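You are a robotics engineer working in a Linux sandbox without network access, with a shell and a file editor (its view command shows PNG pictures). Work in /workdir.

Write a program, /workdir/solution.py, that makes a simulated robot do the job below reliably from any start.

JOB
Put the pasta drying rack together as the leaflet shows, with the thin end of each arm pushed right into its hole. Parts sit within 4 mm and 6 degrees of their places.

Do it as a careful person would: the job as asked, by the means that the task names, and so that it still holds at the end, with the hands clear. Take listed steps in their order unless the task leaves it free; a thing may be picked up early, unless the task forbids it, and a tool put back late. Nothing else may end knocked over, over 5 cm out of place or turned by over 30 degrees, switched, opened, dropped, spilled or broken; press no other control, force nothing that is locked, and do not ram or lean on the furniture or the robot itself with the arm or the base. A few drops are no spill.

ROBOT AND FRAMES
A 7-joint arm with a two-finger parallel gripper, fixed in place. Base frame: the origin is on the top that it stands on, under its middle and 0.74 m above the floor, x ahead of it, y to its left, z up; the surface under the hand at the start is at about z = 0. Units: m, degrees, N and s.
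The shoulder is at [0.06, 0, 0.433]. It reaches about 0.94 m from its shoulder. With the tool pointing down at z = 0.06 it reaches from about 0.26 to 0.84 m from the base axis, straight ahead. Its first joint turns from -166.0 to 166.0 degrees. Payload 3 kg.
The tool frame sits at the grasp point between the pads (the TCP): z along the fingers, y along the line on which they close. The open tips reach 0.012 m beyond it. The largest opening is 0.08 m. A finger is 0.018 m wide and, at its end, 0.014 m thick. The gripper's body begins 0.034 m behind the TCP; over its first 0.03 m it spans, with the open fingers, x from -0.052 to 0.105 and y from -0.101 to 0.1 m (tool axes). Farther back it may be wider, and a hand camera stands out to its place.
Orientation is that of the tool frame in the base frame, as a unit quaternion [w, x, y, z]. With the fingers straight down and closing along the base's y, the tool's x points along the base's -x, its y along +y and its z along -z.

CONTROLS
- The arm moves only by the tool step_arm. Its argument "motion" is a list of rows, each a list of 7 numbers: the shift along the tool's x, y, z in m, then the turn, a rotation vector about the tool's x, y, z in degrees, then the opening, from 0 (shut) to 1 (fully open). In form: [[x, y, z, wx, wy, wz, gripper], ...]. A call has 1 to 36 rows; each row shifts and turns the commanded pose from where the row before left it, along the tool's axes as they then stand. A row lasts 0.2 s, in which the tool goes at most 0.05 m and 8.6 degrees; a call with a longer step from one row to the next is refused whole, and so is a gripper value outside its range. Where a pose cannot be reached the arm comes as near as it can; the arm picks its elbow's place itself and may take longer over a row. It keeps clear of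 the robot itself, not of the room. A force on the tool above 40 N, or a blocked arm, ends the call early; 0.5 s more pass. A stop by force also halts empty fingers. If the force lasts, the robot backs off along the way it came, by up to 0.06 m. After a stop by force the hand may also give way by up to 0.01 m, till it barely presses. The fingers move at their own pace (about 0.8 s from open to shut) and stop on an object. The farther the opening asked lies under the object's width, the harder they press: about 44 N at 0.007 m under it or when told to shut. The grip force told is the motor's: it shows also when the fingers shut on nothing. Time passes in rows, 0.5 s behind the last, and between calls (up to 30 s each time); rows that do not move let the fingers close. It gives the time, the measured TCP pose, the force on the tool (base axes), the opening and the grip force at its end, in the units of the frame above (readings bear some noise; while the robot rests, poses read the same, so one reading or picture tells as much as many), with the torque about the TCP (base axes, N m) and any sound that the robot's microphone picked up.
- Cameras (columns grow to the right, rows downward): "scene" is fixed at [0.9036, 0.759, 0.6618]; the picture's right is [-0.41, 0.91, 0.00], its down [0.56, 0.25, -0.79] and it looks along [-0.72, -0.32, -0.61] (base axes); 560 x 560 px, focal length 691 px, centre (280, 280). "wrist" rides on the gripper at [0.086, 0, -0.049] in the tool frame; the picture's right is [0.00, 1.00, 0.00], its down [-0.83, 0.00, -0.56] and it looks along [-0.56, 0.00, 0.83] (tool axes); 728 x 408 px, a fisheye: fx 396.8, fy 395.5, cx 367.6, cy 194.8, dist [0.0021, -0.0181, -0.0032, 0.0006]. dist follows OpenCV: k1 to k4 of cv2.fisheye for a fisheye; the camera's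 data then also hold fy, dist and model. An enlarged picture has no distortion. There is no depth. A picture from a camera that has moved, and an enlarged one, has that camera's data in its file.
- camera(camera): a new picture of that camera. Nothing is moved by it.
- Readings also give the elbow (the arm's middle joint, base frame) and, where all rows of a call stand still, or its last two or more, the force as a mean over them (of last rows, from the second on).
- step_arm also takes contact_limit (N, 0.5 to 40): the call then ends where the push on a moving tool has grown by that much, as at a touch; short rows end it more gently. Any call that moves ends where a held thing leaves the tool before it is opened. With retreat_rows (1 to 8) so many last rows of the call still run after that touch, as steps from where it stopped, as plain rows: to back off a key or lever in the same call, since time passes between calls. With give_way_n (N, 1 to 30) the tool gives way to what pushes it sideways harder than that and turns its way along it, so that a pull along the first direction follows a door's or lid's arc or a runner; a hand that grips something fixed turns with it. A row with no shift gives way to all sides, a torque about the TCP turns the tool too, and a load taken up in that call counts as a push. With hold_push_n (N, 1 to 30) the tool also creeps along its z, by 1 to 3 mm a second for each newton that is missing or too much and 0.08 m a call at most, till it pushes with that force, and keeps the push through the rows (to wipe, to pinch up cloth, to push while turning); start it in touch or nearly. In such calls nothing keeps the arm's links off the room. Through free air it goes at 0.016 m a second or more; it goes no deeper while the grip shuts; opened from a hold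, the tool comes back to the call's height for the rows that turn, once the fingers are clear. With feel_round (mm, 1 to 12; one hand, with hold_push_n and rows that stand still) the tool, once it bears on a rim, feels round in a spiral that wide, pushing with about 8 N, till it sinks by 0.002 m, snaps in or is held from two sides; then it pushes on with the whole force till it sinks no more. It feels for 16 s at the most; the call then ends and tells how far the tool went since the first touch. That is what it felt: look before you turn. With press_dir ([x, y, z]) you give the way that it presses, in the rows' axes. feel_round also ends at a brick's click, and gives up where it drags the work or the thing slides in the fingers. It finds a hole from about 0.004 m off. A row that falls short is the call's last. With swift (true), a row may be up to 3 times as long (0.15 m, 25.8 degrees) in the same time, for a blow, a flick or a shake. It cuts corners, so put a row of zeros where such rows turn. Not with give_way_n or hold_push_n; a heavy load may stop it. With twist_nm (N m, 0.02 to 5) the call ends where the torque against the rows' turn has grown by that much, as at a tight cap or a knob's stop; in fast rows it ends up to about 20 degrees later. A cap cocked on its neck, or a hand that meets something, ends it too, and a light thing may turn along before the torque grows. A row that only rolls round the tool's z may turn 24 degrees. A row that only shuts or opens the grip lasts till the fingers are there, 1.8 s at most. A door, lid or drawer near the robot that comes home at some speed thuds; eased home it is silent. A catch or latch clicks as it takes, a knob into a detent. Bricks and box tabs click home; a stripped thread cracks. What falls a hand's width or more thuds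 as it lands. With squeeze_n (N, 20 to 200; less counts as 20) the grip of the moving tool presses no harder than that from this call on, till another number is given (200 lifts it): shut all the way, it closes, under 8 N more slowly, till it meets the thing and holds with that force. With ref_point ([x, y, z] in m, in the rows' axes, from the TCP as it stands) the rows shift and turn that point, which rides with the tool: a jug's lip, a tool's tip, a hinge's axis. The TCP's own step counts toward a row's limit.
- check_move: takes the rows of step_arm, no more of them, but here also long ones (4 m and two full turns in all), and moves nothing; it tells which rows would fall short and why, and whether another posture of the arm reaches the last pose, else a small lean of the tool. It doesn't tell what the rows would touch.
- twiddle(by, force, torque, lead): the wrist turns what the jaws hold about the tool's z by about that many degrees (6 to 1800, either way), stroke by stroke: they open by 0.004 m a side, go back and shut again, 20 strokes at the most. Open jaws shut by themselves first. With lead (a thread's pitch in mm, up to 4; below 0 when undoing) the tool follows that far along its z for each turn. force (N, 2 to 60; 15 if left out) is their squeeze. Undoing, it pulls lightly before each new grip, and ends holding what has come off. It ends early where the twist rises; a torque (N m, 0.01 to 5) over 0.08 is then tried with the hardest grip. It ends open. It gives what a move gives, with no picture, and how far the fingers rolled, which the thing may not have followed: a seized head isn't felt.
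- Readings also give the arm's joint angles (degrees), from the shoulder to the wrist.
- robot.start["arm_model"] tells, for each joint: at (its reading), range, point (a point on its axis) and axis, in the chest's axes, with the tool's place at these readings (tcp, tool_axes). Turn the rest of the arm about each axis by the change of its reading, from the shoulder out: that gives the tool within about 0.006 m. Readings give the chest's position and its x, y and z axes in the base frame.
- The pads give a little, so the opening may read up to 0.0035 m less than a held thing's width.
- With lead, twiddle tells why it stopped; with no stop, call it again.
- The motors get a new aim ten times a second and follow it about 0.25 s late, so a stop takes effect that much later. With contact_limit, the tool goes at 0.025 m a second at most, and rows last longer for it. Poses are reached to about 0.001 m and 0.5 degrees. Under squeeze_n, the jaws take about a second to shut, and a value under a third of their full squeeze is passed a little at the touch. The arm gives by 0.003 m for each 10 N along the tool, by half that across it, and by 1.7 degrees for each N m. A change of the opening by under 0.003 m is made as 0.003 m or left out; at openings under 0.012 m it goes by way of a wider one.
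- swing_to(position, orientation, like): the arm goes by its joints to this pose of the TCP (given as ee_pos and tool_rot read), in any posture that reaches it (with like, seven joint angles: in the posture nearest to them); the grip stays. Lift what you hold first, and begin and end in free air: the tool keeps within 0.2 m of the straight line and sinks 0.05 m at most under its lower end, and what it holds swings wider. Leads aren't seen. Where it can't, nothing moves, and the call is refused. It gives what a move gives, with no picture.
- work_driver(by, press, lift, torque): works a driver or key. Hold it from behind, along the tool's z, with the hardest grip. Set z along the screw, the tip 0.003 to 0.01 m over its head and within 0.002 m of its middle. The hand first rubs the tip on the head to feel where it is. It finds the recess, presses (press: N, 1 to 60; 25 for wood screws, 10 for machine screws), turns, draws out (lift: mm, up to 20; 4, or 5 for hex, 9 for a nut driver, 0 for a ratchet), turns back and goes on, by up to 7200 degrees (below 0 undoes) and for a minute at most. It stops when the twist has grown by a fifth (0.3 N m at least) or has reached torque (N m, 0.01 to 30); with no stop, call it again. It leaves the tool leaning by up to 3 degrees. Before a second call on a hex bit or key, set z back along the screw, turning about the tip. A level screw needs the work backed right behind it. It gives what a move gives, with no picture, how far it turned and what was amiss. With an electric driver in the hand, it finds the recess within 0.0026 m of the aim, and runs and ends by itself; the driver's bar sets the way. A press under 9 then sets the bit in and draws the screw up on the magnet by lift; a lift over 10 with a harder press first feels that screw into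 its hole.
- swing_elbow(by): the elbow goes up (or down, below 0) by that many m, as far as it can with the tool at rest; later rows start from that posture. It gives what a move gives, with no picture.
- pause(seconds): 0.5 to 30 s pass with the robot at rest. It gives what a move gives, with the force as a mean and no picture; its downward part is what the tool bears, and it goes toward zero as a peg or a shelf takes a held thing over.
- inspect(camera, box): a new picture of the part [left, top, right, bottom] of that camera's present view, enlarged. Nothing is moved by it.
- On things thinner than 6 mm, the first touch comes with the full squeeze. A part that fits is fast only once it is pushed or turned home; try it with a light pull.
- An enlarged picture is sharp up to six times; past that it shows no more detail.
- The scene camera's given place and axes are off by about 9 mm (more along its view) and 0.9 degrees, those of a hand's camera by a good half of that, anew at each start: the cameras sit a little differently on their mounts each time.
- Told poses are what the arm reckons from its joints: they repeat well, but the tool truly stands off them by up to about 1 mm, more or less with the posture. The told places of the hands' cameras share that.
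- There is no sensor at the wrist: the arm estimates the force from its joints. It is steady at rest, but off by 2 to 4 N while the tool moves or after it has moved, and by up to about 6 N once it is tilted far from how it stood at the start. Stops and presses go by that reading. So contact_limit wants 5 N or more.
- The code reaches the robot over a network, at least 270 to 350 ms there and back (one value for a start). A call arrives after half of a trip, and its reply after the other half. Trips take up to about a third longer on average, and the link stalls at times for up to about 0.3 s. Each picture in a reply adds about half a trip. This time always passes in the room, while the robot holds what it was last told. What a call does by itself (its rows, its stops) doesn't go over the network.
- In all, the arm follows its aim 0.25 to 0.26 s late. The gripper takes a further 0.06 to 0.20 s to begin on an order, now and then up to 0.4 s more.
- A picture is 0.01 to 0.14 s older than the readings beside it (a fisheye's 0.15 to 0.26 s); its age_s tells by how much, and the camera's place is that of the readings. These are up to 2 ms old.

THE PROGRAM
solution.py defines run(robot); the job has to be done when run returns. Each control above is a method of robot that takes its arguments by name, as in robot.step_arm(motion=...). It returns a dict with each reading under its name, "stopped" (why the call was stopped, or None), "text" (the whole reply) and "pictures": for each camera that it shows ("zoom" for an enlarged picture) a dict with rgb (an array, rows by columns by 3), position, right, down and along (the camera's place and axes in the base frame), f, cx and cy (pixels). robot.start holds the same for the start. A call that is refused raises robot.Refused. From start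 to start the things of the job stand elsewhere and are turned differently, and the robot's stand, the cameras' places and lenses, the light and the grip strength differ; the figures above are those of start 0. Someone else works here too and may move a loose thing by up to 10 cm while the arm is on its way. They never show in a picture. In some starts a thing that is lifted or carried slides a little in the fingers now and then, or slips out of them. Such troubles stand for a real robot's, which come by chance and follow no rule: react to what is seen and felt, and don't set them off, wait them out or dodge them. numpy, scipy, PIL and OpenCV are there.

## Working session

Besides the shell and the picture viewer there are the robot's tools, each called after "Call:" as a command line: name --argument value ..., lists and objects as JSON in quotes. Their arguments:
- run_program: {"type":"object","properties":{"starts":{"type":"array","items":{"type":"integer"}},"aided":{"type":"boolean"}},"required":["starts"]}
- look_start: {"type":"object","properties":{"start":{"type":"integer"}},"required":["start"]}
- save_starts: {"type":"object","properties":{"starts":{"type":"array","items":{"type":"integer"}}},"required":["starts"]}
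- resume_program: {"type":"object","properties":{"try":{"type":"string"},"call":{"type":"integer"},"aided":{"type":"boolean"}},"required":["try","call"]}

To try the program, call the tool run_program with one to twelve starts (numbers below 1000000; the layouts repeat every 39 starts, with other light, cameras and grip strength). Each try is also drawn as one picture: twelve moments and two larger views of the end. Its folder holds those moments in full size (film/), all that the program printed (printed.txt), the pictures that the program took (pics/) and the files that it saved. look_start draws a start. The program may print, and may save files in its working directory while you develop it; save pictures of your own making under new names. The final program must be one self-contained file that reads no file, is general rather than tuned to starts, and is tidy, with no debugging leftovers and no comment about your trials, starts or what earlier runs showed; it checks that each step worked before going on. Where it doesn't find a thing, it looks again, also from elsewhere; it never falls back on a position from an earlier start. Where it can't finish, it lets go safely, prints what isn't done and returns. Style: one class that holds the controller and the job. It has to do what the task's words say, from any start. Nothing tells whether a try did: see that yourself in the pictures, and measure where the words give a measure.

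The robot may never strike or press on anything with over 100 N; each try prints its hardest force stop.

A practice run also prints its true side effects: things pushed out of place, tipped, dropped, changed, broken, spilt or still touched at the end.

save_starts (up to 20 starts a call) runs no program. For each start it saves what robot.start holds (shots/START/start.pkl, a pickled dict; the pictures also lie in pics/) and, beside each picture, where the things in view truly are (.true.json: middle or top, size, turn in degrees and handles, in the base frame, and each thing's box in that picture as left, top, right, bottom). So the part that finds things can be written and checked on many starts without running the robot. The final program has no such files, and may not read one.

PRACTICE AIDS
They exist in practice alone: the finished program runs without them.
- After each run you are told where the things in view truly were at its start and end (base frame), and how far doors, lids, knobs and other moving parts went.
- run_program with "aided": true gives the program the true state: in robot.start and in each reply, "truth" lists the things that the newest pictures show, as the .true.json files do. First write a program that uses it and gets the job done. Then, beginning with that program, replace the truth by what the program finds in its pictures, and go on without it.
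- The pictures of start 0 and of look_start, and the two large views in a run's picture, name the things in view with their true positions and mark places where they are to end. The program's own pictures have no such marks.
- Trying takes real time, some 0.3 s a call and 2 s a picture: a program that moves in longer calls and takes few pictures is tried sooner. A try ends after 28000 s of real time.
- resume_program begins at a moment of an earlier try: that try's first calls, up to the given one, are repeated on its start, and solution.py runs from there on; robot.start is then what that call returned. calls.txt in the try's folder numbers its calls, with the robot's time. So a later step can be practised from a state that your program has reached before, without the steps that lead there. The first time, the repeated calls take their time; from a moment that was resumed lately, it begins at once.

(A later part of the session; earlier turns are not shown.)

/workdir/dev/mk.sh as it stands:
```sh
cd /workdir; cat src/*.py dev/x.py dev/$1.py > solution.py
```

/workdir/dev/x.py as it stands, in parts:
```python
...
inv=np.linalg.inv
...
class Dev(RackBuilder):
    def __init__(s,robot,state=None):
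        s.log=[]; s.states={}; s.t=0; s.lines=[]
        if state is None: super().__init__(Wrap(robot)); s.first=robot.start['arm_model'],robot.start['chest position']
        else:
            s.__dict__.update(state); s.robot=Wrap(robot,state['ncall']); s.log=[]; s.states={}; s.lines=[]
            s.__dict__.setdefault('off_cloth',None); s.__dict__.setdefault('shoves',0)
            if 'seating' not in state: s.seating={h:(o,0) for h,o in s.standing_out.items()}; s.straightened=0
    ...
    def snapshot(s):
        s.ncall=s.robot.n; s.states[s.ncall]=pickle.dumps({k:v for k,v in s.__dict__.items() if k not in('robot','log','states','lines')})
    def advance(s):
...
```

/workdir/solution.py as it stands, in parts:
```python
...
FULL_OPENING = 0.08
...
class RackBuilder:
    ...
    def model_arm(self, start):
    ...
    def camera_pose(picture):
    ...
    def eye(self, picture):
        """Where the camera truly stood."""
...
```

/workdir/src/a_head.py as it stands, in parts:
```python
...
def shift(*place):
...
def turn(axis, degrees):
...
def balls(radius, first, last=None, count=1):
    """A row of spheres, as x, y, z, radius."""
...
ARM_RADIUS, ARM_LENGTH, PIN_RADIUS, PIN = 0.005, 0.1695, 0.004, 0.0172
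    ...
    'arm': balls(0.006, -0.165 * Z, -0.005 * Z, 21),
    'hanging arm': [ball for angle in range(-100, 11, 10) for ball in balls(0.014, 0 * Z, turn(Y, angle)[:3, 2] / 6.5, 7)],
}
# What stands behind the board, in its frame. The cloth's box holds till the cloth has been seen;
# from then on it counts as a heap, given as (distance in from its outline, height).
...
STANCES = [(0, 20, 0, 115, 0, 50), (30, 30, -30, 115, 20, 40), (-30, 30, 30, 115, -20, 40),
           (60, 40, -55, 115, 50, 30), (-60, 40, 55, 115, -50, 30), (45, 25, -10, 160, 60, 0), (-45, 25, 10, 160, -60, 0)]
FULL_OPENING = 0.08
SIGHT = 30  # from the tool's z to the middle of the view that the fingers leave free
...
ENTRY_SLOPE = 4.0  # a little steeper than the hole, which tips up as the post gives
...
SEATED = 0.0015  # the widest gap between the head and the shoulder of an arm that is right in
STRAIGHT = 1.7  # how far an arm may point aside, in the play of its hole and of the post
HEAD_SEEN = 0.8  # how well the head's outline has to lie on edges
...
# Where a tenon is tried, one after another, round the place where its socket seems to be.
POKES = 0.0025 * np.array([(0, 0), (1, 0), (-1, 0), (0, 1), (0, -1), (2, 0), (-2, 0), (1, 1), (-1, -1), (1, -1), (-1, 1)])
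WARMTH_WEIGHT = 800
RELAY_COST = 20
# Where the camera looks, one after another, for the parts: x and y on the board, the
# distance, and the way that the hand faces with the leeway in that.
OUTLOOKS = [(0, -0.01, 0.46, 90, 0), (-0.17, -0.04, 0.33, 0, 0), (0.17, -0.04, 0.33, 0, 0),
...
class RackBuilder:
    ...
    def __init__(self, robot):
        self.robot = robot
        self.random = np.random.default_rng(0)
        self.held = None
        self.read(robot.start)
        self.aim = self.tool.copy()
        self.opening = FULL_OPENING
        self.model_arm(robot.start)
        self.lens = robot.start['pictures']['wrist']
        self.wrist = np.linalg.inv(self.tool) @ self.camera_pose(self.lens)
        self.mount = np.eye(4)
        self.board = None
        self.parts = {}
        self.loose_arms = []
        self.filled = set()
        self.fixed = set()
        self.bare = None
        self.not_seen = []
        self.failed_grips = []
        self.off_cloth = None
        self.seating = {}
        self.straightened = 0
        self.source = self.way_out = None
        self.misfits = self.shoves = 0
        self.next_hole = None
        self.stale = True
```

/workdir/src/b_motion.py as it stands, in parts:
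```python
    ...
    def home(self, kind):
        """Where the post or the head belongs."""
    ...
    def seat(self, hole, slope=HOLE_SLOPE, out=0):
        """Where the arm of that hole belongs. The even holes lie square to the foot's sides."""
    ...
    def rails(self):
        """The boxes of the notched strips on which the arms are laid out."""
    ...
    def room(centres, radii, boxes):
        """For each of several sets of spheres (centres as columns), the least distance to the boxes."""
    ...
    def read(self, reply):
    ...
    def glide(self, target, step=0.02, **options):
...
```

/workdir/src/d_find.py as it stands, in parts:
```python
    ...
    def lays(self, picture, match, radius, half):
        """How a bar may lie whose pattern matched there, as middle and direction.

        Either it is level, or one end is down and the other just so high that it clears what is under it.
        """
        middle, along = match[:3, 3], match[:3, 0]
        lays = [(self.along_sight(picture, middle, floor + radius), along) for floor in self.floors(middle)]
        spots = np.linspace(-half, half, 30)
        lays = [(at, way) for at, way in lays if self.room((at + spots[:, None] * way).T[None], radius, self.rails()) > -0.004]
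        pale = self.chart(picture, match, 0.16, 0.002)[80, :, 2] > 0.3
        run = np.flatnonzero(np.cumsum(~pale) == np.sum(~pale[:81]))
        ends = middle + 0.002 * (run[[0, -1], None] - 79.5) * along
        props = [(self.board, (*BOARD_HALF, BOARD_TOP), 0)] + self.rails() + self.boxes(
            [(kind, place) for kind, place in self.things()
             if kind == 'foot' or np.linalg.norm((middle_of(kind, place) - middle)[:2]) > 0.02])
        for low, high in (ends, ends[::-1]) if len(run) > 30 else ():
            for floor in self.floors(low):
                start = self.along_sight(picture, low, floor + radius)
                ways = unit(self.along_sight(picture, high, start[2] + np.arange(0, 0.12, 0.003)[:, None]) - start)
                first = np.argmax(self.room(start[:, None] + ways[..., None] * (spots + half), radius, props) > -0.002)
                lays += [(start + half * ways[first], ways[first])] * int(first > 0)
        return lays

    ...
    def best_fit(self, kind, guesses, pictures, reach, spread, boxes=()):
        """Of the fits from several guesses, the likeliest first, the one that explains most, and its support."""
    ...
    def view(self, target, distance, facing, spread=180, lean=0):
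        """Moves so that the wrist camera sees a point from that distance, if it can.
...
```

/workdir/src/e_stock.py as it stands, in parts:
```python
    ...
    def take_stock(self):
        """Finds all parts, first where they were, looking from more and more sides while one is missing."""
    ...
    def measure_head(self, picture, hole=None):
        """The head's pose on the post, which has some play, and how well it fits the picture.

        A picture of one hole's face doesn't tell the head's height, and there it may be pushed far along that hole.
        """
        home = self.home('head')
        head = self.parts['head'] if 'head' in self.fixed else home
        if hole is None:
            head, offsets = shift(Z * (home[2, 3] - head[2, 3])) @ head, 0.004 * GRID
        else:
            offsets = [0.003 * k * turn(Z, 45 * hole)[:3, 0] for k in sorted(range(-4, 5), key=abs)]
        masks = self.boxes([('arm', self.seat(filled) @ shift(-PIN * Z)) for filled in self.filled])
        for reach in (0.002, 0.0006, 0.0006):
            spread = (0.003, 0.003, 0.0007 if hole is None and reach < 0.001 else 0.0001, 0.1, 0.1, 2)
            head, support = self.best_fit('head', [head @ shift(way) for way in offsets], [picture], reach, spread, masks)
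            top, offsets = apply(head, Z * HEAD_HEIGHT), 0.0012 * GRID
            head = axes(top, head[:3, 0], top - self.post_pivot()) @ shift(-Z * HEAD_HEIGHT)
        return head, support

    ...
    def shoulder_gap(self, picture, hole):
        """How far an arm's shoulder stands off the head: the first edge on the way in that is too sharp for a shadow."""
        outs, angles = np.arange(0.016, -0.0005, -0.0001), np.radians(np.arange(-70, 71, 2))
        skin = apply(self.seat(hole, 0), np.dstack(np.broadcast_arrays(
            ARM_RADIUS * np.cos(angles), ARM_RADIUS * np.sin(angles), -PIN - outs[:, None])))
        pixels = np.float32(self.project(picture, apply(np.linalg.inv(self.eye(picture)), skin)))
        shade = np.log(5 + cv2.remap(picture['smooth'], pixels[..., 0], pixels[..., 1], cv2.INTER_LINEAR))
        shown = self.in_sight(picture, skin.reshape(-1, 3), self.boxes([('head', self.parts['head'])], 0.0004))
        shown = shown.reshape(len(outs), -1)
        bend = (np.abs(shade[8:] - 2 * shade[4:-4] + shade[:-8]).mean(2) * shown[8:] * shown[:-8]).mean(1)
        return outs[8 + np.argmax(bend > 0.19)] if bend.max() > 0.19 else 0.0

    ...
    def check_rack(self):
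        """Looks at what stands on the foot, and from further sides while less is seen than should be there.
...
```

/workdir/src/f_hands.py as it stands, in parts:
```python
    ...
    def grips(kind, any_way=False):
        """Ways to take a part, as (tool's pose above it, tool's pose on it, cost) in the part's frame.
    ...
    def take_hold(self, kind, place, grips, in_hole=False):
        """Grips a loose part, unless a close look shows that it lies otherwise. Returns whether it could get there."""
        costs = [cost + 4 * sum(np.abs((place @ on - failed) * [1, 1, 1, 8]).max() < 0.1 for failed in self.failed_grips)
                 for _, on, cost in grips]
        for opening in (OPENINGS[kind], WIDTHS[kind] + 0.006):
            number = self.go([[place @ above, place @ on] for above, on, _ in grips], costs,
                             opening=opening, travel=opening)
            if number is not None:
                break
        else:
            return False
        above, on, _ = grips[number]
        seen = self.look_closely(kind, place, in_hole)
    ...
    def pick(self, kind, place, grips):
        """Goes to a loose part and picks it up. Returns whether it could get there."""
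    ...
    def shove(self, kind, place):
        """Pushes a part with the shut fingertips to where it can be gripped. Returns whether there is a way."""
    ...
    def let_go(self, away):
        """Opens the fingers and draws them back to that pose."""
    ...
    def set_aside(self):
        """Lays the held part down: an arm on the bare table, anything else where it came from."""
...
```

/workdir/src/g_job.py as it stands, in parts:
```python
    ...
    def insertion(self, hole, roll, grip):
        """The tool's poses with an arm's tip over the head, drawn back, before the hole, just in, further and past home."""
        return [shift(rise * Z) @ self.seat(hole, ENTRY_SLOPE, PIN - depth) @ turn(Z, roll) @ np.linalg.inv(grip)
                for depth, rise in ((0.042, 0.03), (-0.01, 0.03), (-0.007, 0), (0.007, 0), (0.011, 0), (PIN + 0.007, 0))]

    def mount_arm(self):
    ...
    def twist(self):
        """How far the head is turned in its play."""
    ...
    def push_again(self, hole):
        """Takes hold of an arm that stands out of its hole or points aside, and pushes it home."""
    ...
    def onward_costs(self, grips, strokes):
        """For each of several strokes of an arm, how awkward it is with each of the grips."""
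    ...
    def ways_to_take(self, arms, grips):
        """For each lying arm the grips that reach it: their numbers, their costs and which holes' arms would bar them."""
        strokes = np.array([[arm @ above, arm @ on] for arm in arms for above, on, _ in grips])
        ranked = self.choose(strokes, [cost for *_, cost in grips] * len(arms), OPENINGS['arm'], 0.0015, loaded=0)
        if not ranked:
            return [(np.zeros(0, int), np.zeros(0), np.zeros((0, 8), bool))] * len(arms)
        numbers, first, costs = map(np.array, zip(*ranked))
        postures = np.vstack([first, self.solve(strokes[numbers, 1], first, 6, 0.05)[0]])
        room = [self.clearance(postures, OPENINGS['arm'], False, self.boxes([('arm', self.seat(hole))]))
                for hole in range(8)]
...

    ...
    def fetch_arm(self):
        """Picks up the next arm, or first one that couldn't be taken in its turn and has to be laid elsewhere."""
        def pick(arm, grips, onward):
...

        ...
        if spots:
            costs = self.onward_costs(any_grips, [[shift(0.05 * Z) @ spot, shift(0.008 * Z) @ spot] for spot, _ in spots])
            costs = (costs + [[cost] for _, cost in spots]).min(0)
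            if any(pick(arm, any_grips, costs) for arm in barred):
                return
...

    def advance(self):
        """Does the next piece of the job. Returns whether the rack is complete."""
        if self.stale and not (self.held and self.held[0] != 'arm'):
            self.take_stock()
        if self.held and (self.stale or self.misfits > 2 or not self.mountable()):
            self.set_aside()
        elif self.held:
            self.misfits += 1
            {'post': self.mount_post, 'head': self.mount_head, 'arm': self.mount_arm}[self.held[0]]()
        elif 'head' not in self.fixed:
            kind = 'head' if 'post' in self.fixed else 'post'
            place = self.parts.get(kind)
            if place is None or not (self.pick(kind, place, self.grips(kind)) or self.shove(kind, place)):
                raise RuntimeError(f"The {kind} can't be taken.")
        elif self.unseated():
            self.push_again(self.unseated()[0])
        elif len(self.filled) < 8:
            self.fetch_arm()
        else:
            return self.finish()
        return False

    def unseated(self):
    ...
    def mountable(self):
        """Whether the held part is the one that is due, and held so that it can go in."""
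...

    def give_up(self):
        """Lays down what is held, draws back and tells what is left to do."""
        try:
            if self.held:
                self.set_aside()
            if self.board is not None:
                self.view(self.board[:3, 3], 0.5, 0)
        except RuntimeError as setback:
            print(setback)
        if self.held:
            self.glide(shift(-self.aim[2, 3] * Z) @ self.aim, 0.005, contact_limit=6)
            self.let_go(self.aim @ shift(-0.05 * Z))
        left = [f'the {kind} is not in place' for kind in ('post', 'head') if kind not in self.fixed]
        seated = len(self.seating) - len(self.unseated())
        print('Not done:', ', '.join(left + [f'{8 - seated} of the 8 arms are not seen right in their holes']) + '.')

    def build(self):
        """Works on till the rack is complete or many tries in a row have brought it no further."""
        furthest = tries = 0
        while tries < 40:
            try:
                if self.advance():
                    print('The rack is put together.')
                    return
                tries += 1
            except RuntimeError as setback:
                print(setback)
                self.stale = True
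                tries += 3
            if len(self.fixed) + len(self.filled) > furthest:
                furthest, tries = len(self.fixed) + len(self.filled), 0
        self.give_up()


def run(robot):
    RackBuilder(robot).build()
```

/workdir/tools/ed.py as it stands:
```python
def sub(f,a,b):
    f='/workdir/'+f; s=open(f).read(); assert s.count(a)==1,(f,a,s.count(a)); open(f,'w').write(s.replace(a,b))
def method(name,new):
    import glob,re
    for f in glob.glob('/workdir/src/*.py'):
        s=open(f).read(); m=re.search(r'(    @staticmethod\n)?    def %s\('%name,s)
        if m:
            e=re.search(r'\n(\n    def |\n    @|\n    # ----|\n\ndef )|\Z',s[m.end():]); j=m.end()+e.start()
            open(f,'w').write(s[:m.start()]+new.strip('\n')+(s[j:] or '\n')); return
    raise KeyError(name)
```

```bash
cd /workdir; cat > /tmp/e4.py <<'E'
exec(open('tools/ed.py').read())
sub('src/a_head.py',"STRAIGHT = 1.7  # how far an arm may point aside, in the play of its hole and of the post","STRAIGHT = {4: 1.1, 8: 1.7}  # how far an arm may point aside in its play, once so many are in")
sub('src/a_head.py' if "self.straightened = 0" in open('src/a_head.py').read() else 'src/b_motion.py',"self.straightened = 0","self.straightened = self.reviewed = 0")
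method('advance','''
    def advance(self):
        """Does the next piece of the job."""
        if self.stale and not (self.held and self.held[0] != 'arm'):
            self.take_stock()
        if self.held and (self.stale or self.misfits > 2 or not self.mountable()):
            self.set_aside()
        elif self.held:
            self.misfits += 1
            {'post': self.mount_post, 'head': self.mount_head, 'arm': self.mount_arm}[self.held[0]]()
        elif 'head' not in self.fixed:
            kind = 'head' if 'post' in self.fixed else 'post'
            place = self.parts.get(kind)
            if place is None or not (self.pick(kind, place, self.grips(kind)) or self.shove(kind, place)):
                raise RuntimeError(f"The {kind} can't be taken.")
        elif self.unseated():
            self.push_again(self.unseated()[0])
        elif len(self.filled) in STRAIGHT and len(self.filled) != self.reviewed:
            self.review()
        else:
            self.fetch_arm()
''')
method('finish','''
    def review(self):
        """Looks the rack over at the end of steps 4 and 5, and straightens the arm that has crept farthest."""
        count = len(self.filled)
        self.check_rack()
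        if len(self.filled) != count:
            raise RuntimeError("The rack doesn't hold the arms that were put in.")
        if self.unseated():
            return
        aside, hole = max((max(abs(yaw), abs(0.8 * yaw + self.twist())), hole)
                          for hole, (_, yaw) in self.seating.items())
        if aside < STRAIGHT[count] or self.straightened == 5:
            self.reviewed, self.straightened = count, 0
        else:
            self.straightened += 1
            self.push_again(hole)
''')
method('give_up','''
    def give_up(self):
        """Lays down what is held, draws back and tells what is left to do."""
        with contextlib.suppress(*self.setbacks):
            if self.held:
                self.set_aside()
            if self.board is not None:
                self.view(self.board[:3, 3], 0.5, 0)
        with contextlib.suppress(*self.setbacks):
            if self.held:
                self.glide(shift(-self.aim[2, 3] * Z) @ self.aim, 0.005, contact_limit=6)
                self.let_go(self.aim @ shift(-0.05 * Z))
        left = [f'the {kind} is not in place' for kind in ('post', 'head') if kind not in self.fixed]
        seated = len(self.seating) - len(self.unseated())
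        print('Not done:', ', '.join(left + [f'{8 - seated} of the 8 arms are not seen right in their holes']) + '.')
''')
method('build','''
    def build(self):
        """Works on till the rack is complete or many tries in a row have brought it no further."""
        furthest = tries = 0
        while self.reviewed < 8 and tries < 40:
            try:
                self.advance()
                tries += 1
            except self.setbacks as setback:
                print(setback)
                self.stale = True
                tries += 3
            if len(self.fixed) + len(self.filled) > furthest:
                furthest, tries = len(self.fixed) + len(self.filled), 0
        if self.reviewed < 8:
            self.give_up()
        else:
            self.glide(shift(0.08 * Z) @ self.aim)
            print('The rack is put together.')
''')
f='src/a_head.py' if "self.robot = robot" in open('src/a_head.py').read() else 'src/b_motion.py'
sub(f,"        self.robot = robot\n","        self.robot = robot\n        self.setbacks = RuntimeError, robot.Refused\n")
sub('dev/x.py',"s.__dict__.setdefault('shoves',0)","s.__dict__.setdefault('shoves',0); s.__dict__.setdefault('reviewed',0); s.setbacks=RuntimeError,robot.Refused")
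sub('dev/x.py',"if k not in('robot','log','states','lines')","if k not in('robot','log','states','lines','setbacks')")
E
python3 /tmp/e4.py; cat src/*.py > /tmp/s.py; awk 'length>120{print FILENAME": "FNR": "length}' src/*.py; python3 -m pyflakes /tmp/s.py 2>&1 | head; for n in $(grep -oE "^[A-Z_]+(, [A-Z_]+)* =" /tmp/s.py | tr -d ',=' ); do c=$(grep -cw $n /tmp/s.py); [ $c -lt 2 ] && echo unused $n; done; for n in $(grep -oE "def [a-z_]+" /tmp/s.py | cut -c5-); do c=$(grep -cw $n /tmp/s.py); [ $c -lt 2 ] && echo unused $n; done
```

```text
src/a_head.py: 144: 123
src/a_head.py: 200: 122
src/a_head.py: 218: 122
src/d_find.py: 85: 127
src/e_stock.py: 124: 122
src/e_stock.py: 138: 121
src/f_hands.py: 66: 121
src/g_job.py: 103: 124
src/g_job.py: 105: 121
src/g_job.py: 222: 122
src/g_job.py: 272: 122
python3.13: No module named pyflakes
unused __init__
```

```bash
cd /workdir; cat > /tmp/e5.py <<'E'
exec(open('tools/ed.py').read())
A='src/a_head.py'
sub(A,"""    'hanging arm': [ball for angle in range(-100, 11, 10) for ball in balls(0.014, 0 * Z, turn(Y, angle)[:3, 2] / 6.5, 7)],
""","""    'hanging arm': [ball for angle in range(-100, 11, 10)
                    for ball in balls(0.014, 0 * Z, 0.154 * turn(Y, angle)[:3, 2], 7)],
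""")
sub(A,"""           (60, 40, -55, 115, 50, 30), (-60, 40, 55, 115, -50, 30), (45, 25, -10, 160, 60, 0), (-45, 25, 10, 160, -60, 0)]""",
"""           (60, 40, -55, 115, 50, 30), (-60, 40, 55, 115, -50, 30),
           (45, 25, -10, 160, 60, 0), (-45, 25, 10, 160, -60, 0)]""")
sub(A,"""POKES = 0.0025 * np.array([(0, 0), (1, 0), (-1, 0), (0, 1), (0, -1), (2, 0), (-2, 0), (1, 1), (-1, -1), (1, -1), (-1, 1)])
WARMTH_WEIGHT = 800
RELAY_COST = 20
""","""POKES = 0.0025 * np.array([(0, 0), (1, 0), (-1, 0), (0, 1), (0, -1), (2, 0), (-2, 0),
                           (1, 1), (-1, -1), (1, -1), (-1, 1)])
WARMTH_WEIGHT = 800  # how much a change of hue counts as an edge on the pale table
RELAY_COST = 20  # of laying an arm elsewhere before it can go in
""")
sub('src/d_find.py',"""        lays = [(at, way) for at, way in lays if self.room((at + spots[:, None] * way).T[None], radius, self.rails()) > -0.004]
""","""        lays = [(at, way) for at, way in lays
                if self.room((at + spots[:, None] * way).T[None], radius, self.rails()) > -0.004]
""")
sub('src/e_stock.py',"""            head, support = self.best_fit('head', [head @ shift(way) for way in offsets], [picture], reach, spread, masks)
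""","""            guesses = [head @ shift(offset) for offset in offsets]
            head, support = self.best_fit('head', guesses, [picture], reach, spread, masks)
""")
sub('src/e_stock.py',"How far an arm's shoulder stands off the head: the first edge on the way in that is too sharp for a shadow.","How far an arm's shoulder stands off the head: the outermost edge that is too sharp for a shadow.")
sub('src/f_hands.py',"""        costs = [cost + 4 * sum(np.abs((place @ on - failed) * [1, 1, 1, 8]).max() < 0.1 for failed in self.failed_grips)
                 for _, on, cost in grips]
""","""        def failures(tool):
            return sum(np.abs((tool - failed) * [1, 1, 1, 8]).max() < 0.1 for failed in self.failed_grips)

        costs = [cost + 4 * failures(place @ on) for _, on, cost in grips]
""")
G='src/g_job.py'
sub(G,"""        \"\"\"The tool's poses with an arm's tip over the head, drawn back, before the hole, just in, further and past home.\"\"\"
        return [shift(rise * Z) @ self.seat(hole, ENTRY_SLOPE, PIN - depth) @ turn(Z, roll) @ np.linalg.inv(grip)
                for depth, rise in ((0.042, 0.03), (-0.01, 0.03), (-0.007, 0), (0.007, 0), (0.011, 0), (PIN + 0.007, 0))]
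""","""        \"\"\"The tool's poses as an arm's tip is over the head, back, before the hole, just in, further and past home.\"\"\"
        stages = (0.042, 0.03), (-0.01, 0.03), (-0.007, 0), (0.007, 0), (0.011, 0), (PIN + 0.007, 0)
        return [shift(rise * Z) @ self.seat(hole, ENTRY_SLOPE, PIN - depth) @ turn(Z, roll) @ np.linalg.inv(grip)
                for depth, rise in stages]
""")
sub(G,"For each lying arm the grips that reach it: their numbers, their costs and which holes' arms would bar them.","For each lying arm the grips that reach it: their numbers and costs, and which holes' arms bar them.")
sub(G,"""            costs = self.onward_costs(any_grips, [[shift(0.05 * Z) @ spot, shift(0.008 * Z) @ spot] for spot, _ in spots])
            costs = (costs + [[cost] for _, cost in spots]).min(0)
""","""            strokes = [[shift(rise * Z) @ spot for rise in (0.05, 0.008)] for spot, _ in spots]
            costs = (self.onward_costs(any_grips, strokes) + [[cost] for _, cost in spots]).min(0)
""")
E
python3 /tmp/e5.py; awk 'length>120{print FILENAME": "FNR": "length}' src/*.py; sed -n 98,268p src/a_head.py | head -5; sed -n '/^class RackBuilder/,/def model_arm/p' src/a_head.py src/b_motion.py
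```

```text
def balls(radius, first, last=None, count=1):
    """A row of spheres, as x, y, z, radius."""
    return [(*p, radius) for p in np.linspace(first, first if last is None else last, count)]

class RackBuilder:
    """Drives the robot through the job."""

    def __init__(self, robot):
        self.robot = robot
        self.setbacks = RuntimeError, robot.Refused
        self.random = np.random.default_rng(0)
        self.held = None
        self.read(robot.start)
        self.aim = self.tool.copy()
        self.opening = FULL_OPENING
        self.model_arm(robot.start)
        self.lens = robot.start['pictures']['wrist']
        self.wrist = np.linalg.inv(self.tool) @ self.camera_pose(self.lens)
        self.mount = np.eye(4)
        self.board = None
        self.parts = {}
        self.loose_arms = []
        self.filled = set()
        self.fixed = set()
        self.bare = None
        self.not_seen = []
        self.failed_grips = []
        self.off_cloth = None
        self.seating = {}
        self.straightened = self.reviewed = 0
        self.source = self.way_out = None
        self.misfits = self.shoves = 0
        self.next_hole = None
        self.stale = True

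    # ---- The arm's kinematics ----

    def model_arm(self, start):
```

```bash
cd /workdir; cat > /tmp/e6.py <<'E'
exec(open('tools/ed.py').read())
method('__init__','''
    def __init__(self, robot):
        self.robot = robot
        self.setbacks = RuntimeError, robot.Refused
        self.random = np.random.default_rng(0)
        # The robot
        self.held = None  # kind, and pose in the tool frame
        self.read(robot.start)
        self.aim = self.tool.copy()  # the pose last commanded
        self.opening = FULL_OPENING
        self.model_arm(robot.start)
        self.lens = robot.start['pictures']['wrist']
        self.wrist = np.linalg.inv(self.tool) @ self.camera_pose(self.lens)
        self.mount = np.eye(4)  # how the wrist camera truly sits against its given place
        # The table
        self.stale = True  # whether all has to be looked at anew
        self.board = self.bare = self.off_cloth = None
        self.parts = {}  # the poses of the foot, the post and the head
        self.loose_arms = []
        # The rack
        self.fixed = set()  # which of the post and the head are on
        self.filled = set()  # the holes that hold an arm
        self.seating = {}  # for each of them, how far its arm stands out and points aside
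        self.reviewed = 0  # how many arms were in when the rack was last found right
        self.next_hole = None
        # What has been tried
        self.source = self.way_out = None  # where the held part lay, and the tool's pose above that
        self.not_seen, self.failed_grips = [], []
        self.misfits = self.shoves = self.straightened = 0
''')
E
python3 /tmp/e6.py; sh dev/mk.sh full; python3 -c "import ast;ast.parse(open('solution.py').read())"; sed -n '/^class RackBuilder/,/def model_arm/p' solution.py | tail -8
```

```text
        # What has been tried
        self.source = self.way_out = None  # where the held part lay, and the tool's pose above that
        self.not_seen, self.failed_grips = [], []
        self.misfits = self.shoves = self.straightened = 0

    # ---- The arm's kinematics ----

    def model_arm(self, start):
```

Call:
run_program --starts '[121,122,123,124,125,126,127,128,129,130,131,132]' --aided true

```text
start 121: the program ran to its end; ended at 640 s after 274 calls; force stops 0; side effects: none; picture: runs/047_start121/film.png
truly, at the start (base frame, m): rack foot middle [0.263, 0.481, 0.029], turned 164.0 degrees; rack post middle [0.419, 0.663, 0.025], turned 1.0 degrees; rack head middle [0.436, 0.417, 0.036], turned 79.0 degrees; rack arm middle [0.269, 0.64, 0.029], turned 179.0 degrees; rack arm middle [0.269, 0.685, 0.029], turned 179.0 degrees; rack arm middle [0.27, 0.73, 0.029], turned 179.0 degrees; rack arm middle [0.27, 0.775, 0.029], turned 179.0 degrees; rack arm middle [0.264, 0.35, 0.029], turned 179.0 degrees; rack arm middle [0.264, 0.305, 0.029], turned 179.0 degrees; rack arm middle [0.263, 0.26, 0.029], turned 179.0 degrees; rack arm middle [0.262, 0.215, 0.029], turned 179.0 degrees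; drying rack board middle [0.311, 0.495, 0.014], turned -91.0 degrees
truly, at the end (base frame, m): rack foot middle [0.263, 0.48, 0.029], turned 164.0 degrees; rack post middle [0.263, 0.481, 0.136], turned 164.0 degrees; rack head middle [0.263, 0.48, 0.25], turned 74.0 degrees; rack arm middle [0.358, 0.453, 0.262], turned -16.0 degrees; rack arm middle [0.237, 0.386, 0.262], turned -106.0 degrees; rack arm middle [0.169, 0.507, 0.262], turned 164.0 degrees; rack arm middle [0.289, 0.575, 0.262], turned 75.0 degrees; rack arm middle [0.349, 0.527, 0.262], turned 29.0 degrees; rack arm middle [0.178, 0.433, 0.262], turned -151.0 degrees; rack arm middle [0.216, 0.566, 0.262], turned 119.0 degrees; rack arm middle [0.312, 0.395, 0.262], turned -61.0 degrees
The rack is put together.
refused [] calls 274 time 639.6 cpu 135

start 122: the program ran to its end; ended at 804 s after 321 calls; force stops 1, the hardest at 40 N; side effects: none; picture: runs/047_start122/film.png
truly, at the start (base frame, m): rack foot middle [0.471, 0.195, 0.029], turned 4.0 degrees; rack post middle [0.291, 0.338, 0.025], turned 90.0 degrees; rack head middle [0.563, 0.379, 0.036], turned -47.0 degrees; rack arm middle [0.326, 0.19, 0.029], turned -86.0 degrees; rack arm middle [0.281, 0.187, 0.029], turned -86.0 degrees; rack arm middle [0.236, 0.184, 0.029], turned -86.0 degrees; rack arm middle [0.191, 0.181, 0.029], turned -86.0 degrees; rack arm middle [0.616, 0.209, 0.029], turned -86.0 degrees; rack arm middle [0.66, 0.212, 0.029], turned -86.0 degrees; rack arm middle [0.705, 0.215, 0.029], turned -86.0 degrees; rack arm middle [0.75, 0.218, 0.029], turned -86.0 degrees; drying rack board middle [0.467, 0.245, 0.014], turned 4.0 degrees
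truly, at the end (base frame, m): rack foot middle [0.471, 0.195, 0.029], turned 4.0 degrees; rack post middle [0.471, 0.195, 0.136], turned -176.0 degrees; rack head middle [0.471, 0.195, 0.25], turned -86.0 degrees; rack arm middle [0.373, 0.188, 0.262], turned -176.0 degrees; rack arm middle [0.544, 0.129, 0.262], turned -41.0 degrees; rack arm middle [0.535, 0.269, 0.262], turned 50.0 degrees; rack arm middle [0.397, 0.259, 0.262], turned 139.0 degrees; rack arm middle [0.406, 0.122, 0.262], turned -132.0 degrees; rack arm middle [0.464, 0.292, 0.262], turned 94.0 degrees; rack arm middle [0.478, 0.097, 0.262], turned -86.0 degrees; rack arm middle [0.569, 0.201, 0.262], turned 4.0 degrees
The rack is put together.
refused [] calls 321 time 803.7 cpu 195

start 123: the program ran to its end; ended at 788 s after 311 calls; force stops 0; side effects: none; picture: runs/047_start123/film.png
truly, at the start (base frame, m): rack foot middle [0.247, 0.519, 0.029], turned 45.0 degrees; rack post middle [0.017, 0.509, 0.025], turned 129.0 degrees; rack head middle [0.168, 0.67, 0.036], turned -156.0 degrees; rack arm middle [0.141, 0.421, 0.029], turned -45.0 degrees; rack arm middle [0.109, 0.389, 0.029], turned -45.0 degrees; rack arm middle [0.077, 0.357, 0.029], turned -45.0 degrees; rack arm middle [0.045, 0.325, 0.029], turned -45.0 degrees; rack arm middle [0.347, 0.625, 0.029], turned -45.0 degrees; rack arm middle [0.379, 0.656, 0.029], turned -45.0 degrees; rack arm middle [0.411, 0.688, 0.029], turned -45.0 degrees; rack arm middle [0.443, 0.72, 0.029], turned -45.0 degrees; drying rack leaflet middle [-0.192, 0.551, 0.133], turned 44.0 degrees; drying rack board middle [0.212, 0.554, 0.014], turned 45.0 degrees
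truly, at the end (base frame, m): rack foot middle [0.247, 0.519, 0.029], turned 45.0 degrees; rack post middle [0.247, 0.519, 0.136], turned 135.0 degrees; rack head middle [0.247, 0.519, 0.25], turned -135.0 degrees; rack arm middle [0.317, 0.45, 0.262], turned -45.0 degrees; rack arm middle [0.249, 0.616, 0.262], turned 89.0 degrees; rack arm middle [0.149, 0.519, 0.262], turned 180.0 degrees; rack arm middle [0.247, 0.421, 0.263], turned -90.0 degrees; rack arm middle [0.317, 0.587, 0.262], turned 45.0 degrees; rack arm middle [0.176, 0.451, 0.262], turned -137.0 degrees; rack arm middle [0.178, 0.588, 0.262], turned 134.0 degrees; rack arm middle [0.345, 0.518, 0.262], turned 0.0 degrees
[67] The arm slipped out of the fingers.
[95] The arm slipped out of the fingers.
The rack is put together.
refused [] calls 311 time 788.4 cpu 222

start 124: the program ran to its end; ended at 652 s after 273 calls; force stops 0; side effects: none; picture: runs/047_start124/film.png
truly, at the start (base frame, m): rack foot middle [0.199, -0.514, 0.029], turned -86.0 degrees; rack post middle [0.364, -0.333, 0.025], turned -3.0 degrees; rack head middle [0.385, -0.503, 0.036], turned -84.0 degrees; rack arm middle [0.214, -0.359, 0.029], turned -180.0 degrees; rack arm middle [0.214, -0.314, 0.029], turned -180.0 degrees; rack arm middle [0.213, -0.269, 0.029], turned -180.0 degrees; rack arm middle [0.213, -0.224, 0.029], turned -180.0 degrees; rack arm middle [0.215, -0.649, 0.029], turned -180.0 degrees; rack arm middle [0.216, -0.694, 0.029], turned -180.0 degrees; rack arm middle [0.216, -0.739, 0.029], turned -180.0 degrees; rack arm middle [0.216, -0.784, 0.029], turned -180.0 degrees; drying rack board middle [0.26, -0.503, 0.014], turned -90.0 degrees
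truly, at the end (base frame, m): rack foot middle [0.199, -0.514, 0.029], turned -86.0 degrees; rack post middle [0.199, -0.514, 0.136], turned 4.0 degrees; rack head middle [0.199, -0.513, 0.25], turned -86.0 degrees; rack arm middle [0.124, -0.451, 0.262], turned 141.0 degrees; rack arm middle [0.272, -0.578, 0.262], turned -42.0 degrees; rack arm middle [0.263, -0.44, 0.262], turned 49.0 degrees; rack arm middle [0.134, -0.587, 0.262], turned -132.0 degrees; rack arm middle [0.205, -0.611, 0.262], turned -86.0 degrees; rack arm middle [0.297, -0.506, 0.262], turned 5.0 degrees; rack arm middle [0.191, -0.416, 0.262], turned 95.0 degrees; rack arm middle [0.101, -0.518, 0.262], turned -177.0 degrees
The rack is put together.
refused [] calls 273 time 651.7 cpu 123

start 125: the program ran to its end; ended at 808 s after 322 calls; force stops 0; side effects: none; picture: runs/047_start125/film.png
truly, at the start (base frame, m): rack foot middle [0.54, 0.096, 0.029], turned 3.0 degrees; rack post middle [0.361, 0.241, 0.025], turned 87.0 degrees; rack head middle [0.561, 0.262, 0.036], turned -81.0 degrees; rack arm middle [0.396, 0.093, 0.029], turned -87.0 degrees; rack arm middle [0.351, 0.09, 0.029], turned -87.0 degrees; rack arm middle [0.306, 0.087, 0.029], turned -87.0 degrees; rack arm middle [0.261, 0.085, 0.029], turned -87.0 degrees; rack arm middle [0.685, 0.11, 0.029], turned -87.0 degrees; rack arm middle [0.73, 0.112, 0.029], turned -87.0 degrees; rack arm middle [0.775, 0.115, 0.029], turned -87.0 degrees; rack arm middle [0.82, 0.118, 0.029], turned -87.0 degrees; drying rack leaflet middle [0.3, 0.43, 0.133], turned 0.0 degrees
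truly, at the end (base frame, m): rack foot middle [0.54, 0.096, 0.029], turned 3.0 degrees; rack post middle [0.54, 0.096, 0.136], turned -177.0 degrees; rack head middle [0.54, 0.096, 0.25], turned -177.0 degrees; rack arm middle [0.546, -0.001, 0.262], turned -86.0 degrees; rack arm middle [0.443, 0.09, 0.262], turned -176.0 degrees; rack arm middle [0.613, 0.031, 0.262], turned -42.0 degrees; rack arm middle [0.465, 0.159, 0.262], turned 140.0 degrees; rack arm middle [0.476, 0.023, 0.262], turned -132.0 degrees; rack arm middle [0.638, 0.101, 0.262], turned 3.0 degrees; rack arm middle [0.535, 0.194, 0.262], turned 93.0 degrees; rack arm middle [0.606, 0.169, 0.262], turned 48.0 degrees
The rack is put together.
refused [] calls 322 time 808.0 cpu 189

start 126: the program ran to its end; ended at 704 s after 281 calls; force stops 0; side effects: none; picture: runs/047_start126/film.png
truly, at the start (base frame, m): rack foot middle [0.561, -0.217, 0.029], turned -45.0 degrees; rack post middle [0.55, 0.013, 0.025], turned 44.0 degrees; rack head middle [0.767, -0.214, 0.036], turned -48.0 degrees; rack arm middle [0.462, -0.112, 0.029], turned -135.0 degrees; rack arm middle [0.43, -0.08, 0.029], turned -135.0 degrees; rack arm middle [0.398, -0.048, 0.029], turned -135.0 degrees; rack arm middle [0.366, -0.017, 0.029], turned -135.0 degrees; rack arm middle [0.668, -0.316, 0.029], turned -135.0 degrees; rack arm middle [0.7, -0.348, 0.029], turned -135.0 degrees; rack arm middle [0.732, -0.379, 0.029], turned -135.0 degrees; rack arm middle [0.764, -0.411, 0.029], turned -135.0 degrees; drying rack board middle [0.597, -0.181, 0.014], turned -45.0 degrees; drying rack leaflet middle [0.65, 0.162, 0.133], turned -47.0 degrees
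truly, at the end (base frame, m): rack foot middle [0.561, -0.217, 0.029], turned -45.0 degrees; rack post middle [0.562, -0.217, 0.136], turned 45.0 degrees; rack head middle [0.562, -0.217, 0.25], turned -45.0 degrees; rack arm middle [0.493, -0.147, 0.262], turned 134.0 degrees; rack arm middle [0.659, -0.218, 0.262], turned -1.0 degrees; rack arm middle [0.464, -0.216, 0.262], turned 180.0 degrees; rack arm middle [0.561, -0.314, 0.262], turned -90.0 degrees; rack arm middle [0.493, -0.286, 0.262], turned -135.0 degrees; rack arm middle [0.631, -0.286, 0.262], turned -45.0 degrees; rack arm middle [0.632, -0.149, 0.262], turned 44.0 degrees; rack arm middle [0.562, -0.119, 0.262], turned 90.0 degrees
The rack is put together.
refused [] calls 281 time 703.8 cpu 158

start 127: the program ran to its end; ended at 770 s after 309 calls; force stops 0; side effects: none; picture: runs/047_start127/film.png
truly, at the start (base frame, m): rack foot middle [0.594, 0.086, 0.029], turned -25.0 degrees; rack post middle [0.424, 0.248, 0.025], turned 89.0 degrees; rack head middle [0.705, 0.255, 0.036], turned 5.0 degrees; rack arm middle [0.455, 0.099, 0.029], turned -88.0 degrees; rack arm middle [0.41, 0.097, 0.029], turned -88.0 degrees; rack arm middle [0.365, 0.095, 0.029], turned -88.0 degrees; rack arm middle [0.32, 0.093, 0.029], turned -88.0 degrees; rack arm middle [0.745, 0.11, 0.029], turned -88.0 degrees; rack arm middle [0.79, 0.112, 0.029], turned -88.0 degrees; rack arm middle [0.835, 0.114, 0.029], turned -88.0 degrees; rack arm middle [0.88, 0.116, 0.029], turned -88.0 degrees
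truly, at the end (base frame, m): rack foot middle [0.594, 0.086, 0.029], turned -25.0 degrees; rack post middle [0.594, 0.086, 0.136], turned 155.0 degrees; rack head middle [0.594, 0.086, 0.25], turned -25.0 degrees; rack arm middle [0.628, -0.006, 0.262], turned -70.0 degrees; rack arm middle [0.559, 0.178, 0.262], turned 111.0 degrees; rack arm middle [0.502, 0.052, 0.263], turned -159.0 degrees; rack arm middle [0.505, 0.126, 0.262], turned 156.0 degrees; rack arm middle [0.683, 0.044, 0.262], turned -25.0 degrees; rack arm middle [0.554, -0.003, 0.262], turned -114.0 degrees; rack arm middle [0.634, 0.176, 0.262], turned 66.0 degrees; rack arm middle [0.686, 0.12, 0.262], turned 20.0 degrees
[17] The post isn't where it was.
[242] The arm isn't where it was.
The rack is put together.
refused [] calls 309 time 770.1 cpu 184

start 128: the program ran to its end; ended at 760 s after 299 calls; force stops 0; side effects: none; picture: runs/047_start128/film.png
truly, at the start (base frame, m): rack foot middle [0.565, 0.221, 0.029], turned -139.0 degrees; rack post middle [0.795, 0.215, 0.025], turned -55.0 degrees; rack head middle [0.642, 0.05, 0.036], turned -60.0 degrees; rack arm middle [0.677, 0.312, 0.029], turned 131.0 degrees; rack arm middle [0.711, 0.341, 0.029], turned 131.0 degrees; rack arm middle [0.745, 0.37, 0.029], turned 131.0 degrees; rack arm middle [0.78, 0.4, 0.029], turned 131.0 degrees; rack arm middle [0.458, 0.122, 0.029], turned 131.0 degrees; rack arm middle [0.424, 0.093, 0.029], turned 131.0 degrees; rack arm middle [0.39, 0.064, 0.029], turned 131.0 degrees; rack arm middle [0.355, 0.034, 0.029], turned 131.0 degrees; green t-shirt middle [0.666, -0.158, 0.032], its own corners (two of the hem, then the upper outer ends) [[0.607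, -0.106, 0.001], [0.664, -0.15, 0.001], [0.632, -0.263, 0.001], [0.682, -0.065, 0.001]], the middle of its top edge [0.71, -0.233, 0.005], 21% lying open; drying rack board middle [0.597, 0.183, 0.014], turned -139.0 degrees
truly, at the end (base frame, m): rack foot middle [0.565, 0.221, 0.029], turned -139.0 degrees; rack post middle [0.565, 0.221, 0.136], turned 131.0 degrees; rack head middle [0.564, 0.221, 0.25], turned -49.0 degrees; rack arm middle [0.501, 0.296, 0.262], turned 130.0 degrees; rack arm middle [0.629, 0.147, 0.262], turned -49.0 degrees; rack arm middle [0.557, 0.123, 0.262], turned -94.0 degrees; rack arm middle [0.573, 0.318, 0.262], turned 85.0 degrees; rack arm middle [0.49, 0.157, 0.262], turned -139.0 degrees; rack arm middle [0.639, 0.284, 0.262], turned 40.0 degrees; rack arm middle [0.662, 0.213, 0.262], turned -5.0 degrees; rack arm middle [0.467, 0.229, 0.262], turned 176.0 degrees
[73] The arm slipped out of the fingers.
The rack is put together.
refused [] calls 299 time 759.9 cpu 199

start 129: the program ran to its end; ended at 744 s after 307 calls; force stops 0; side effects: none; picture: runs/047_start129/film.png
truly, at the start (base frame, m): rack foot middle [0.26, 0.536, 0.029], turned 49.0 degrees; rack post middle [0.032, 0.509, 0.025], turned 135.0 degrees; rack head middle [0.209, 0.709, 0.036], turned -122.0 degrees; rack arm middle [0.161, 0.43, 0.029], turned -41.0 degrees; rack arm middle [0.132, 0.396, 0.029], turned -41.0 degrees; rack arm middle [0.102, 0.362, 0.029], turned -41.0 degrees; rack arm middle [0.073, 0.328, 0.029], turned -41.0 degrees; rack arm middle [0.352, 0.649, 0.029], turned -41.0 degrees; rack arm middle [0.381, 0.683, 0.029], turned -41.0 degrees; rack arm middle [0.411, 0.717, 0.029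], turned -41.0 degrees; rack arm middle [0.441, 0.751, 0.029], turned -41.0 degrees; drying rack board middle [0.222, 0.569, 0.014], turned 49.0 degrees
truly, at the end (base frame, m): rack foot middle [0.26, 0.536, 0.029], turned 49.0 degrees; rack post middle [0.26, 0.536, 0.136], turned 139.0 degrees; rack head middle [0.26, 0.536, 0.25], turned -131.0 degrees; rack arm middle [0.195, 0.462, 0.262], turned -132.0 degrees; rack arm middle [0.254, 0.634, 0.262], turned 94.0 degrees; rack arm middle [0.163, 0.527, 0.262], turned -175.0 degrees; rack arm middle [0.265, 0.438, 0.262], turned -87.0 degrees; rack arm middle [0.187, 0.6, 0.262], turned 139.0 degrees; rack arm middle [0.324, 0.61, 0.262], turned 49.0 degrees; rack arm middle [0.334, 0.471, 0.262], turned -42.0 degrees; rack arm middle [0.358, 0.542, 0.262], turned 3.0 degrees
The rack is put together.
refused [] calls 307 time 743.9 cpu 193

start 130: the program ran to its end; ended at 1238 s after 488 calls; force stops 0; side effects: none; picture: runs/047_start130/film.png
truly, at the start (base frame, m): rack foot middle [0.146, -0.491, 0.029], turned -89.0 degrees; rack post middle [0.299, -0.32, 0.025], turned -5.0 degrees; rack head middle [0.306, -0.547, 0.036], turned 117.0 degrees; rack arm middle [0.149, -0.347, 0.029], turned -179.0 degrees; rack arm middle [0.149, -0.302, 0.029], turned -179.0 degrees; rack arm middle [0.149, -0.257, 0.029], turned -179.0 degrees; rack arm middle [0.148, -0.212, 0.029], turned -179.0 degrees; rack arm middle [0.152, -0.637, 0.029], turned -179.0 degrees; rack arm middle [0.153, -0.682, 0.029], turned -179.0 degrees; rack arm middle [0.153, -0.727, 0.029], turned -179.0 degrees; rack arm middle [0.154, -0.772, 0.029], turned -179.0 degrees; drying rack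 board middle [0.196, -0.491, 0.014], turned -89.0 degrees
truly, at the end (base frame, m): rack foot middle [0.146, -0.491, 0.029], turned -89.0 degrees; rack post middle [0.146, -0.491, 0.136], turned 91.0 degrees; rack head middle [0.146, -0.491, 0.25], turned -179.0 degrees; rack arm middle [0.145, -0.394, 0.262], turned 91.0 degrees; rack arm middle [0.147, -0.589, 0.262], turned -89.0 degrees; rack arm middle [0.076, -0.422, 0.262], turned 135.0 degrees; rack arm middle [0.215, -0.422, 0.262], turned 45.0 degrees; rack arm middle [0.216, -0.56, 0.262], turned -44.0 degrees; rack arm middle [0.048, -0.492, 0.262], turned -180.0 degrees; rack arm middle [0.243, -0.49, 0.262], turned 1.0 degrees; rack arm middle [0.077, -0.561, 0.262], turned -135.0 degrees
[237] The arm slipped out of the fingers.
[432] The arm has swung down in the fingers.
The rack is put together.
refused [] calls 488 time 1238.2 cpu 297

start 131: the program ran to its end; ended at 1226 s after 430 calls; force stops 0; side effects: none; picture: runs/047_start131/film.png
truly, at the start (base frame, m): rack foot middle [0.242, 0.535, 0.029], turned -87.0 degrees; rack post middle [0.389, 0.712, 0.025], turned 2.0 degrees; rack head middle [0.4, 0.372, 0.036], turned -75.0 degrees; rack arm middle [0.24, 0.679, 0.029], turned -177.0 degrees; rack arm middle [0.238, 0.724, 0.029], turned -177.0 degrees; rack arm middle [0.236, 0.769, 0.029], turned -177.0 degrees; rack arm middle [0.234, 0.814, 0.029], turned -177.0 degrees; rack arm middle [0.254, 0.39, 0.029], turned -177.0 degrees; rack arm middle [0.256, 0.345, 0.029], turned -177.0 degrees; rack arm middle [0.258, 0.3, 0.029], turned -177.0 degrees; rack arm middle [0.26, 0.255, 0.029], turned -177.0 degrees; drying rack board middle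 [0.292, 0.537, 0.014], turned -87.0 degrees
truly, at the end (base frame, m): rack foot middle [0.292, 0.521, 0.029], turned -87.0 degrees; rack post middle [0.292, 0.521, 0.136], turned -177.0 degrees; rack head middle [0.292, 0.521, 0.25], turned -87.0 degrees; rack arm middle [0.357, 0.594, 0.262], turned 48.0 degrees; rack arm middle [0.288, 0.619, 0.262], turned 92.0 degrees; rack arm middle [0.365, 0.456, 0.262], turned -41.0 degrees; rack arm middle [0.227, 0.448, 0.262], turned -132.0 degrees; rack arm middle [0.298, 0.424, 0.262], turned -86.0 degrees; rack arm middle [0.389, 0.528, 0.262], turned 4.0 degrees; rack arm middle [0.194, 0.517, 0.262], turned -178.0 degrees; rack arm middle [0.22, 0.587, 0.262], turned 137.0 degrees
[29] The foot isn't where it was.
[277] No loose arm can be taken.
[347] No loose arm can be taken.
The rack is put together.
refused [] calls 430 time 1226.0 cpu 462

start 132: the program ran to its end; ended at 807 s after 326 calls; force stops 0; side effects: none; picture: runs/047_start132/film.png
truly, at the start (base frame, m): rack foot middle [0.453, 0.194, 0.029], turned -2.0 degrees; rack post middle [0.288, 0.355, 0.025], turned 87.0 degrees; rack head middle [0.631, 0.37, 0.036], turned 146.0 degrees; rack arm middle [0.309, 0.204, 0.029], turned -92.0 degrees; rack arm middle [0.264, 0.206, 0.029], turned -92.0 degrees; rack arm middle [0.219, 0.207, 0.029], turned -92.0 degrees; rack arm middle [0.174, 0.209, 0.029], turned -92.0 degrees; rack arm middle [0.598, 0.195, 0.029], turned -92.0 degrees; rack arm middle [0.643, 0.193, 0.029], turned -92.0 degrees; rack arm middle [0.688, 0.191, 0.029], turned -92.0 degrees; rack arm middle [0.733, 0.19, 0.029], turned -92.0 degrees
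truly, at the end (base frame, m): rack foot middle [0.453, 0.194, 0.029], turned -2.0 degrees; rack post middle [0.453, 0.194, 0.136], turned 178.0 degrees; rack head middle [0.453, 0.195, 0.25], turned 178.0 degrees; rack arm middle [0.355, 0.198, 0.262], turned 178.0 degrees; rack arm middle [0.518, 0.122, 0.262], turned -48.0 degrees; rack arm middle [0.386, 0.267, 0.262], turned 133.0 degrees; rack arm middle [0.381, 0.128, 0.262], turned -137.0 degrees; rack arm middle [0.55, 0.19, 0.262], turned -3.0 degrees; rack arm middle [0.45, 0.097, 0.262], turned -92.0 degrees; rack arm middle [0.456, 0.292, 0.262], turned 88.0 degrees; rack arm middle [0.524, 0.262, 0.262], turned 44.0 degrees
[306] The head isn't where it was.
The rack is put together.
refused [] calls 326 time 806.6 cpu 189
```

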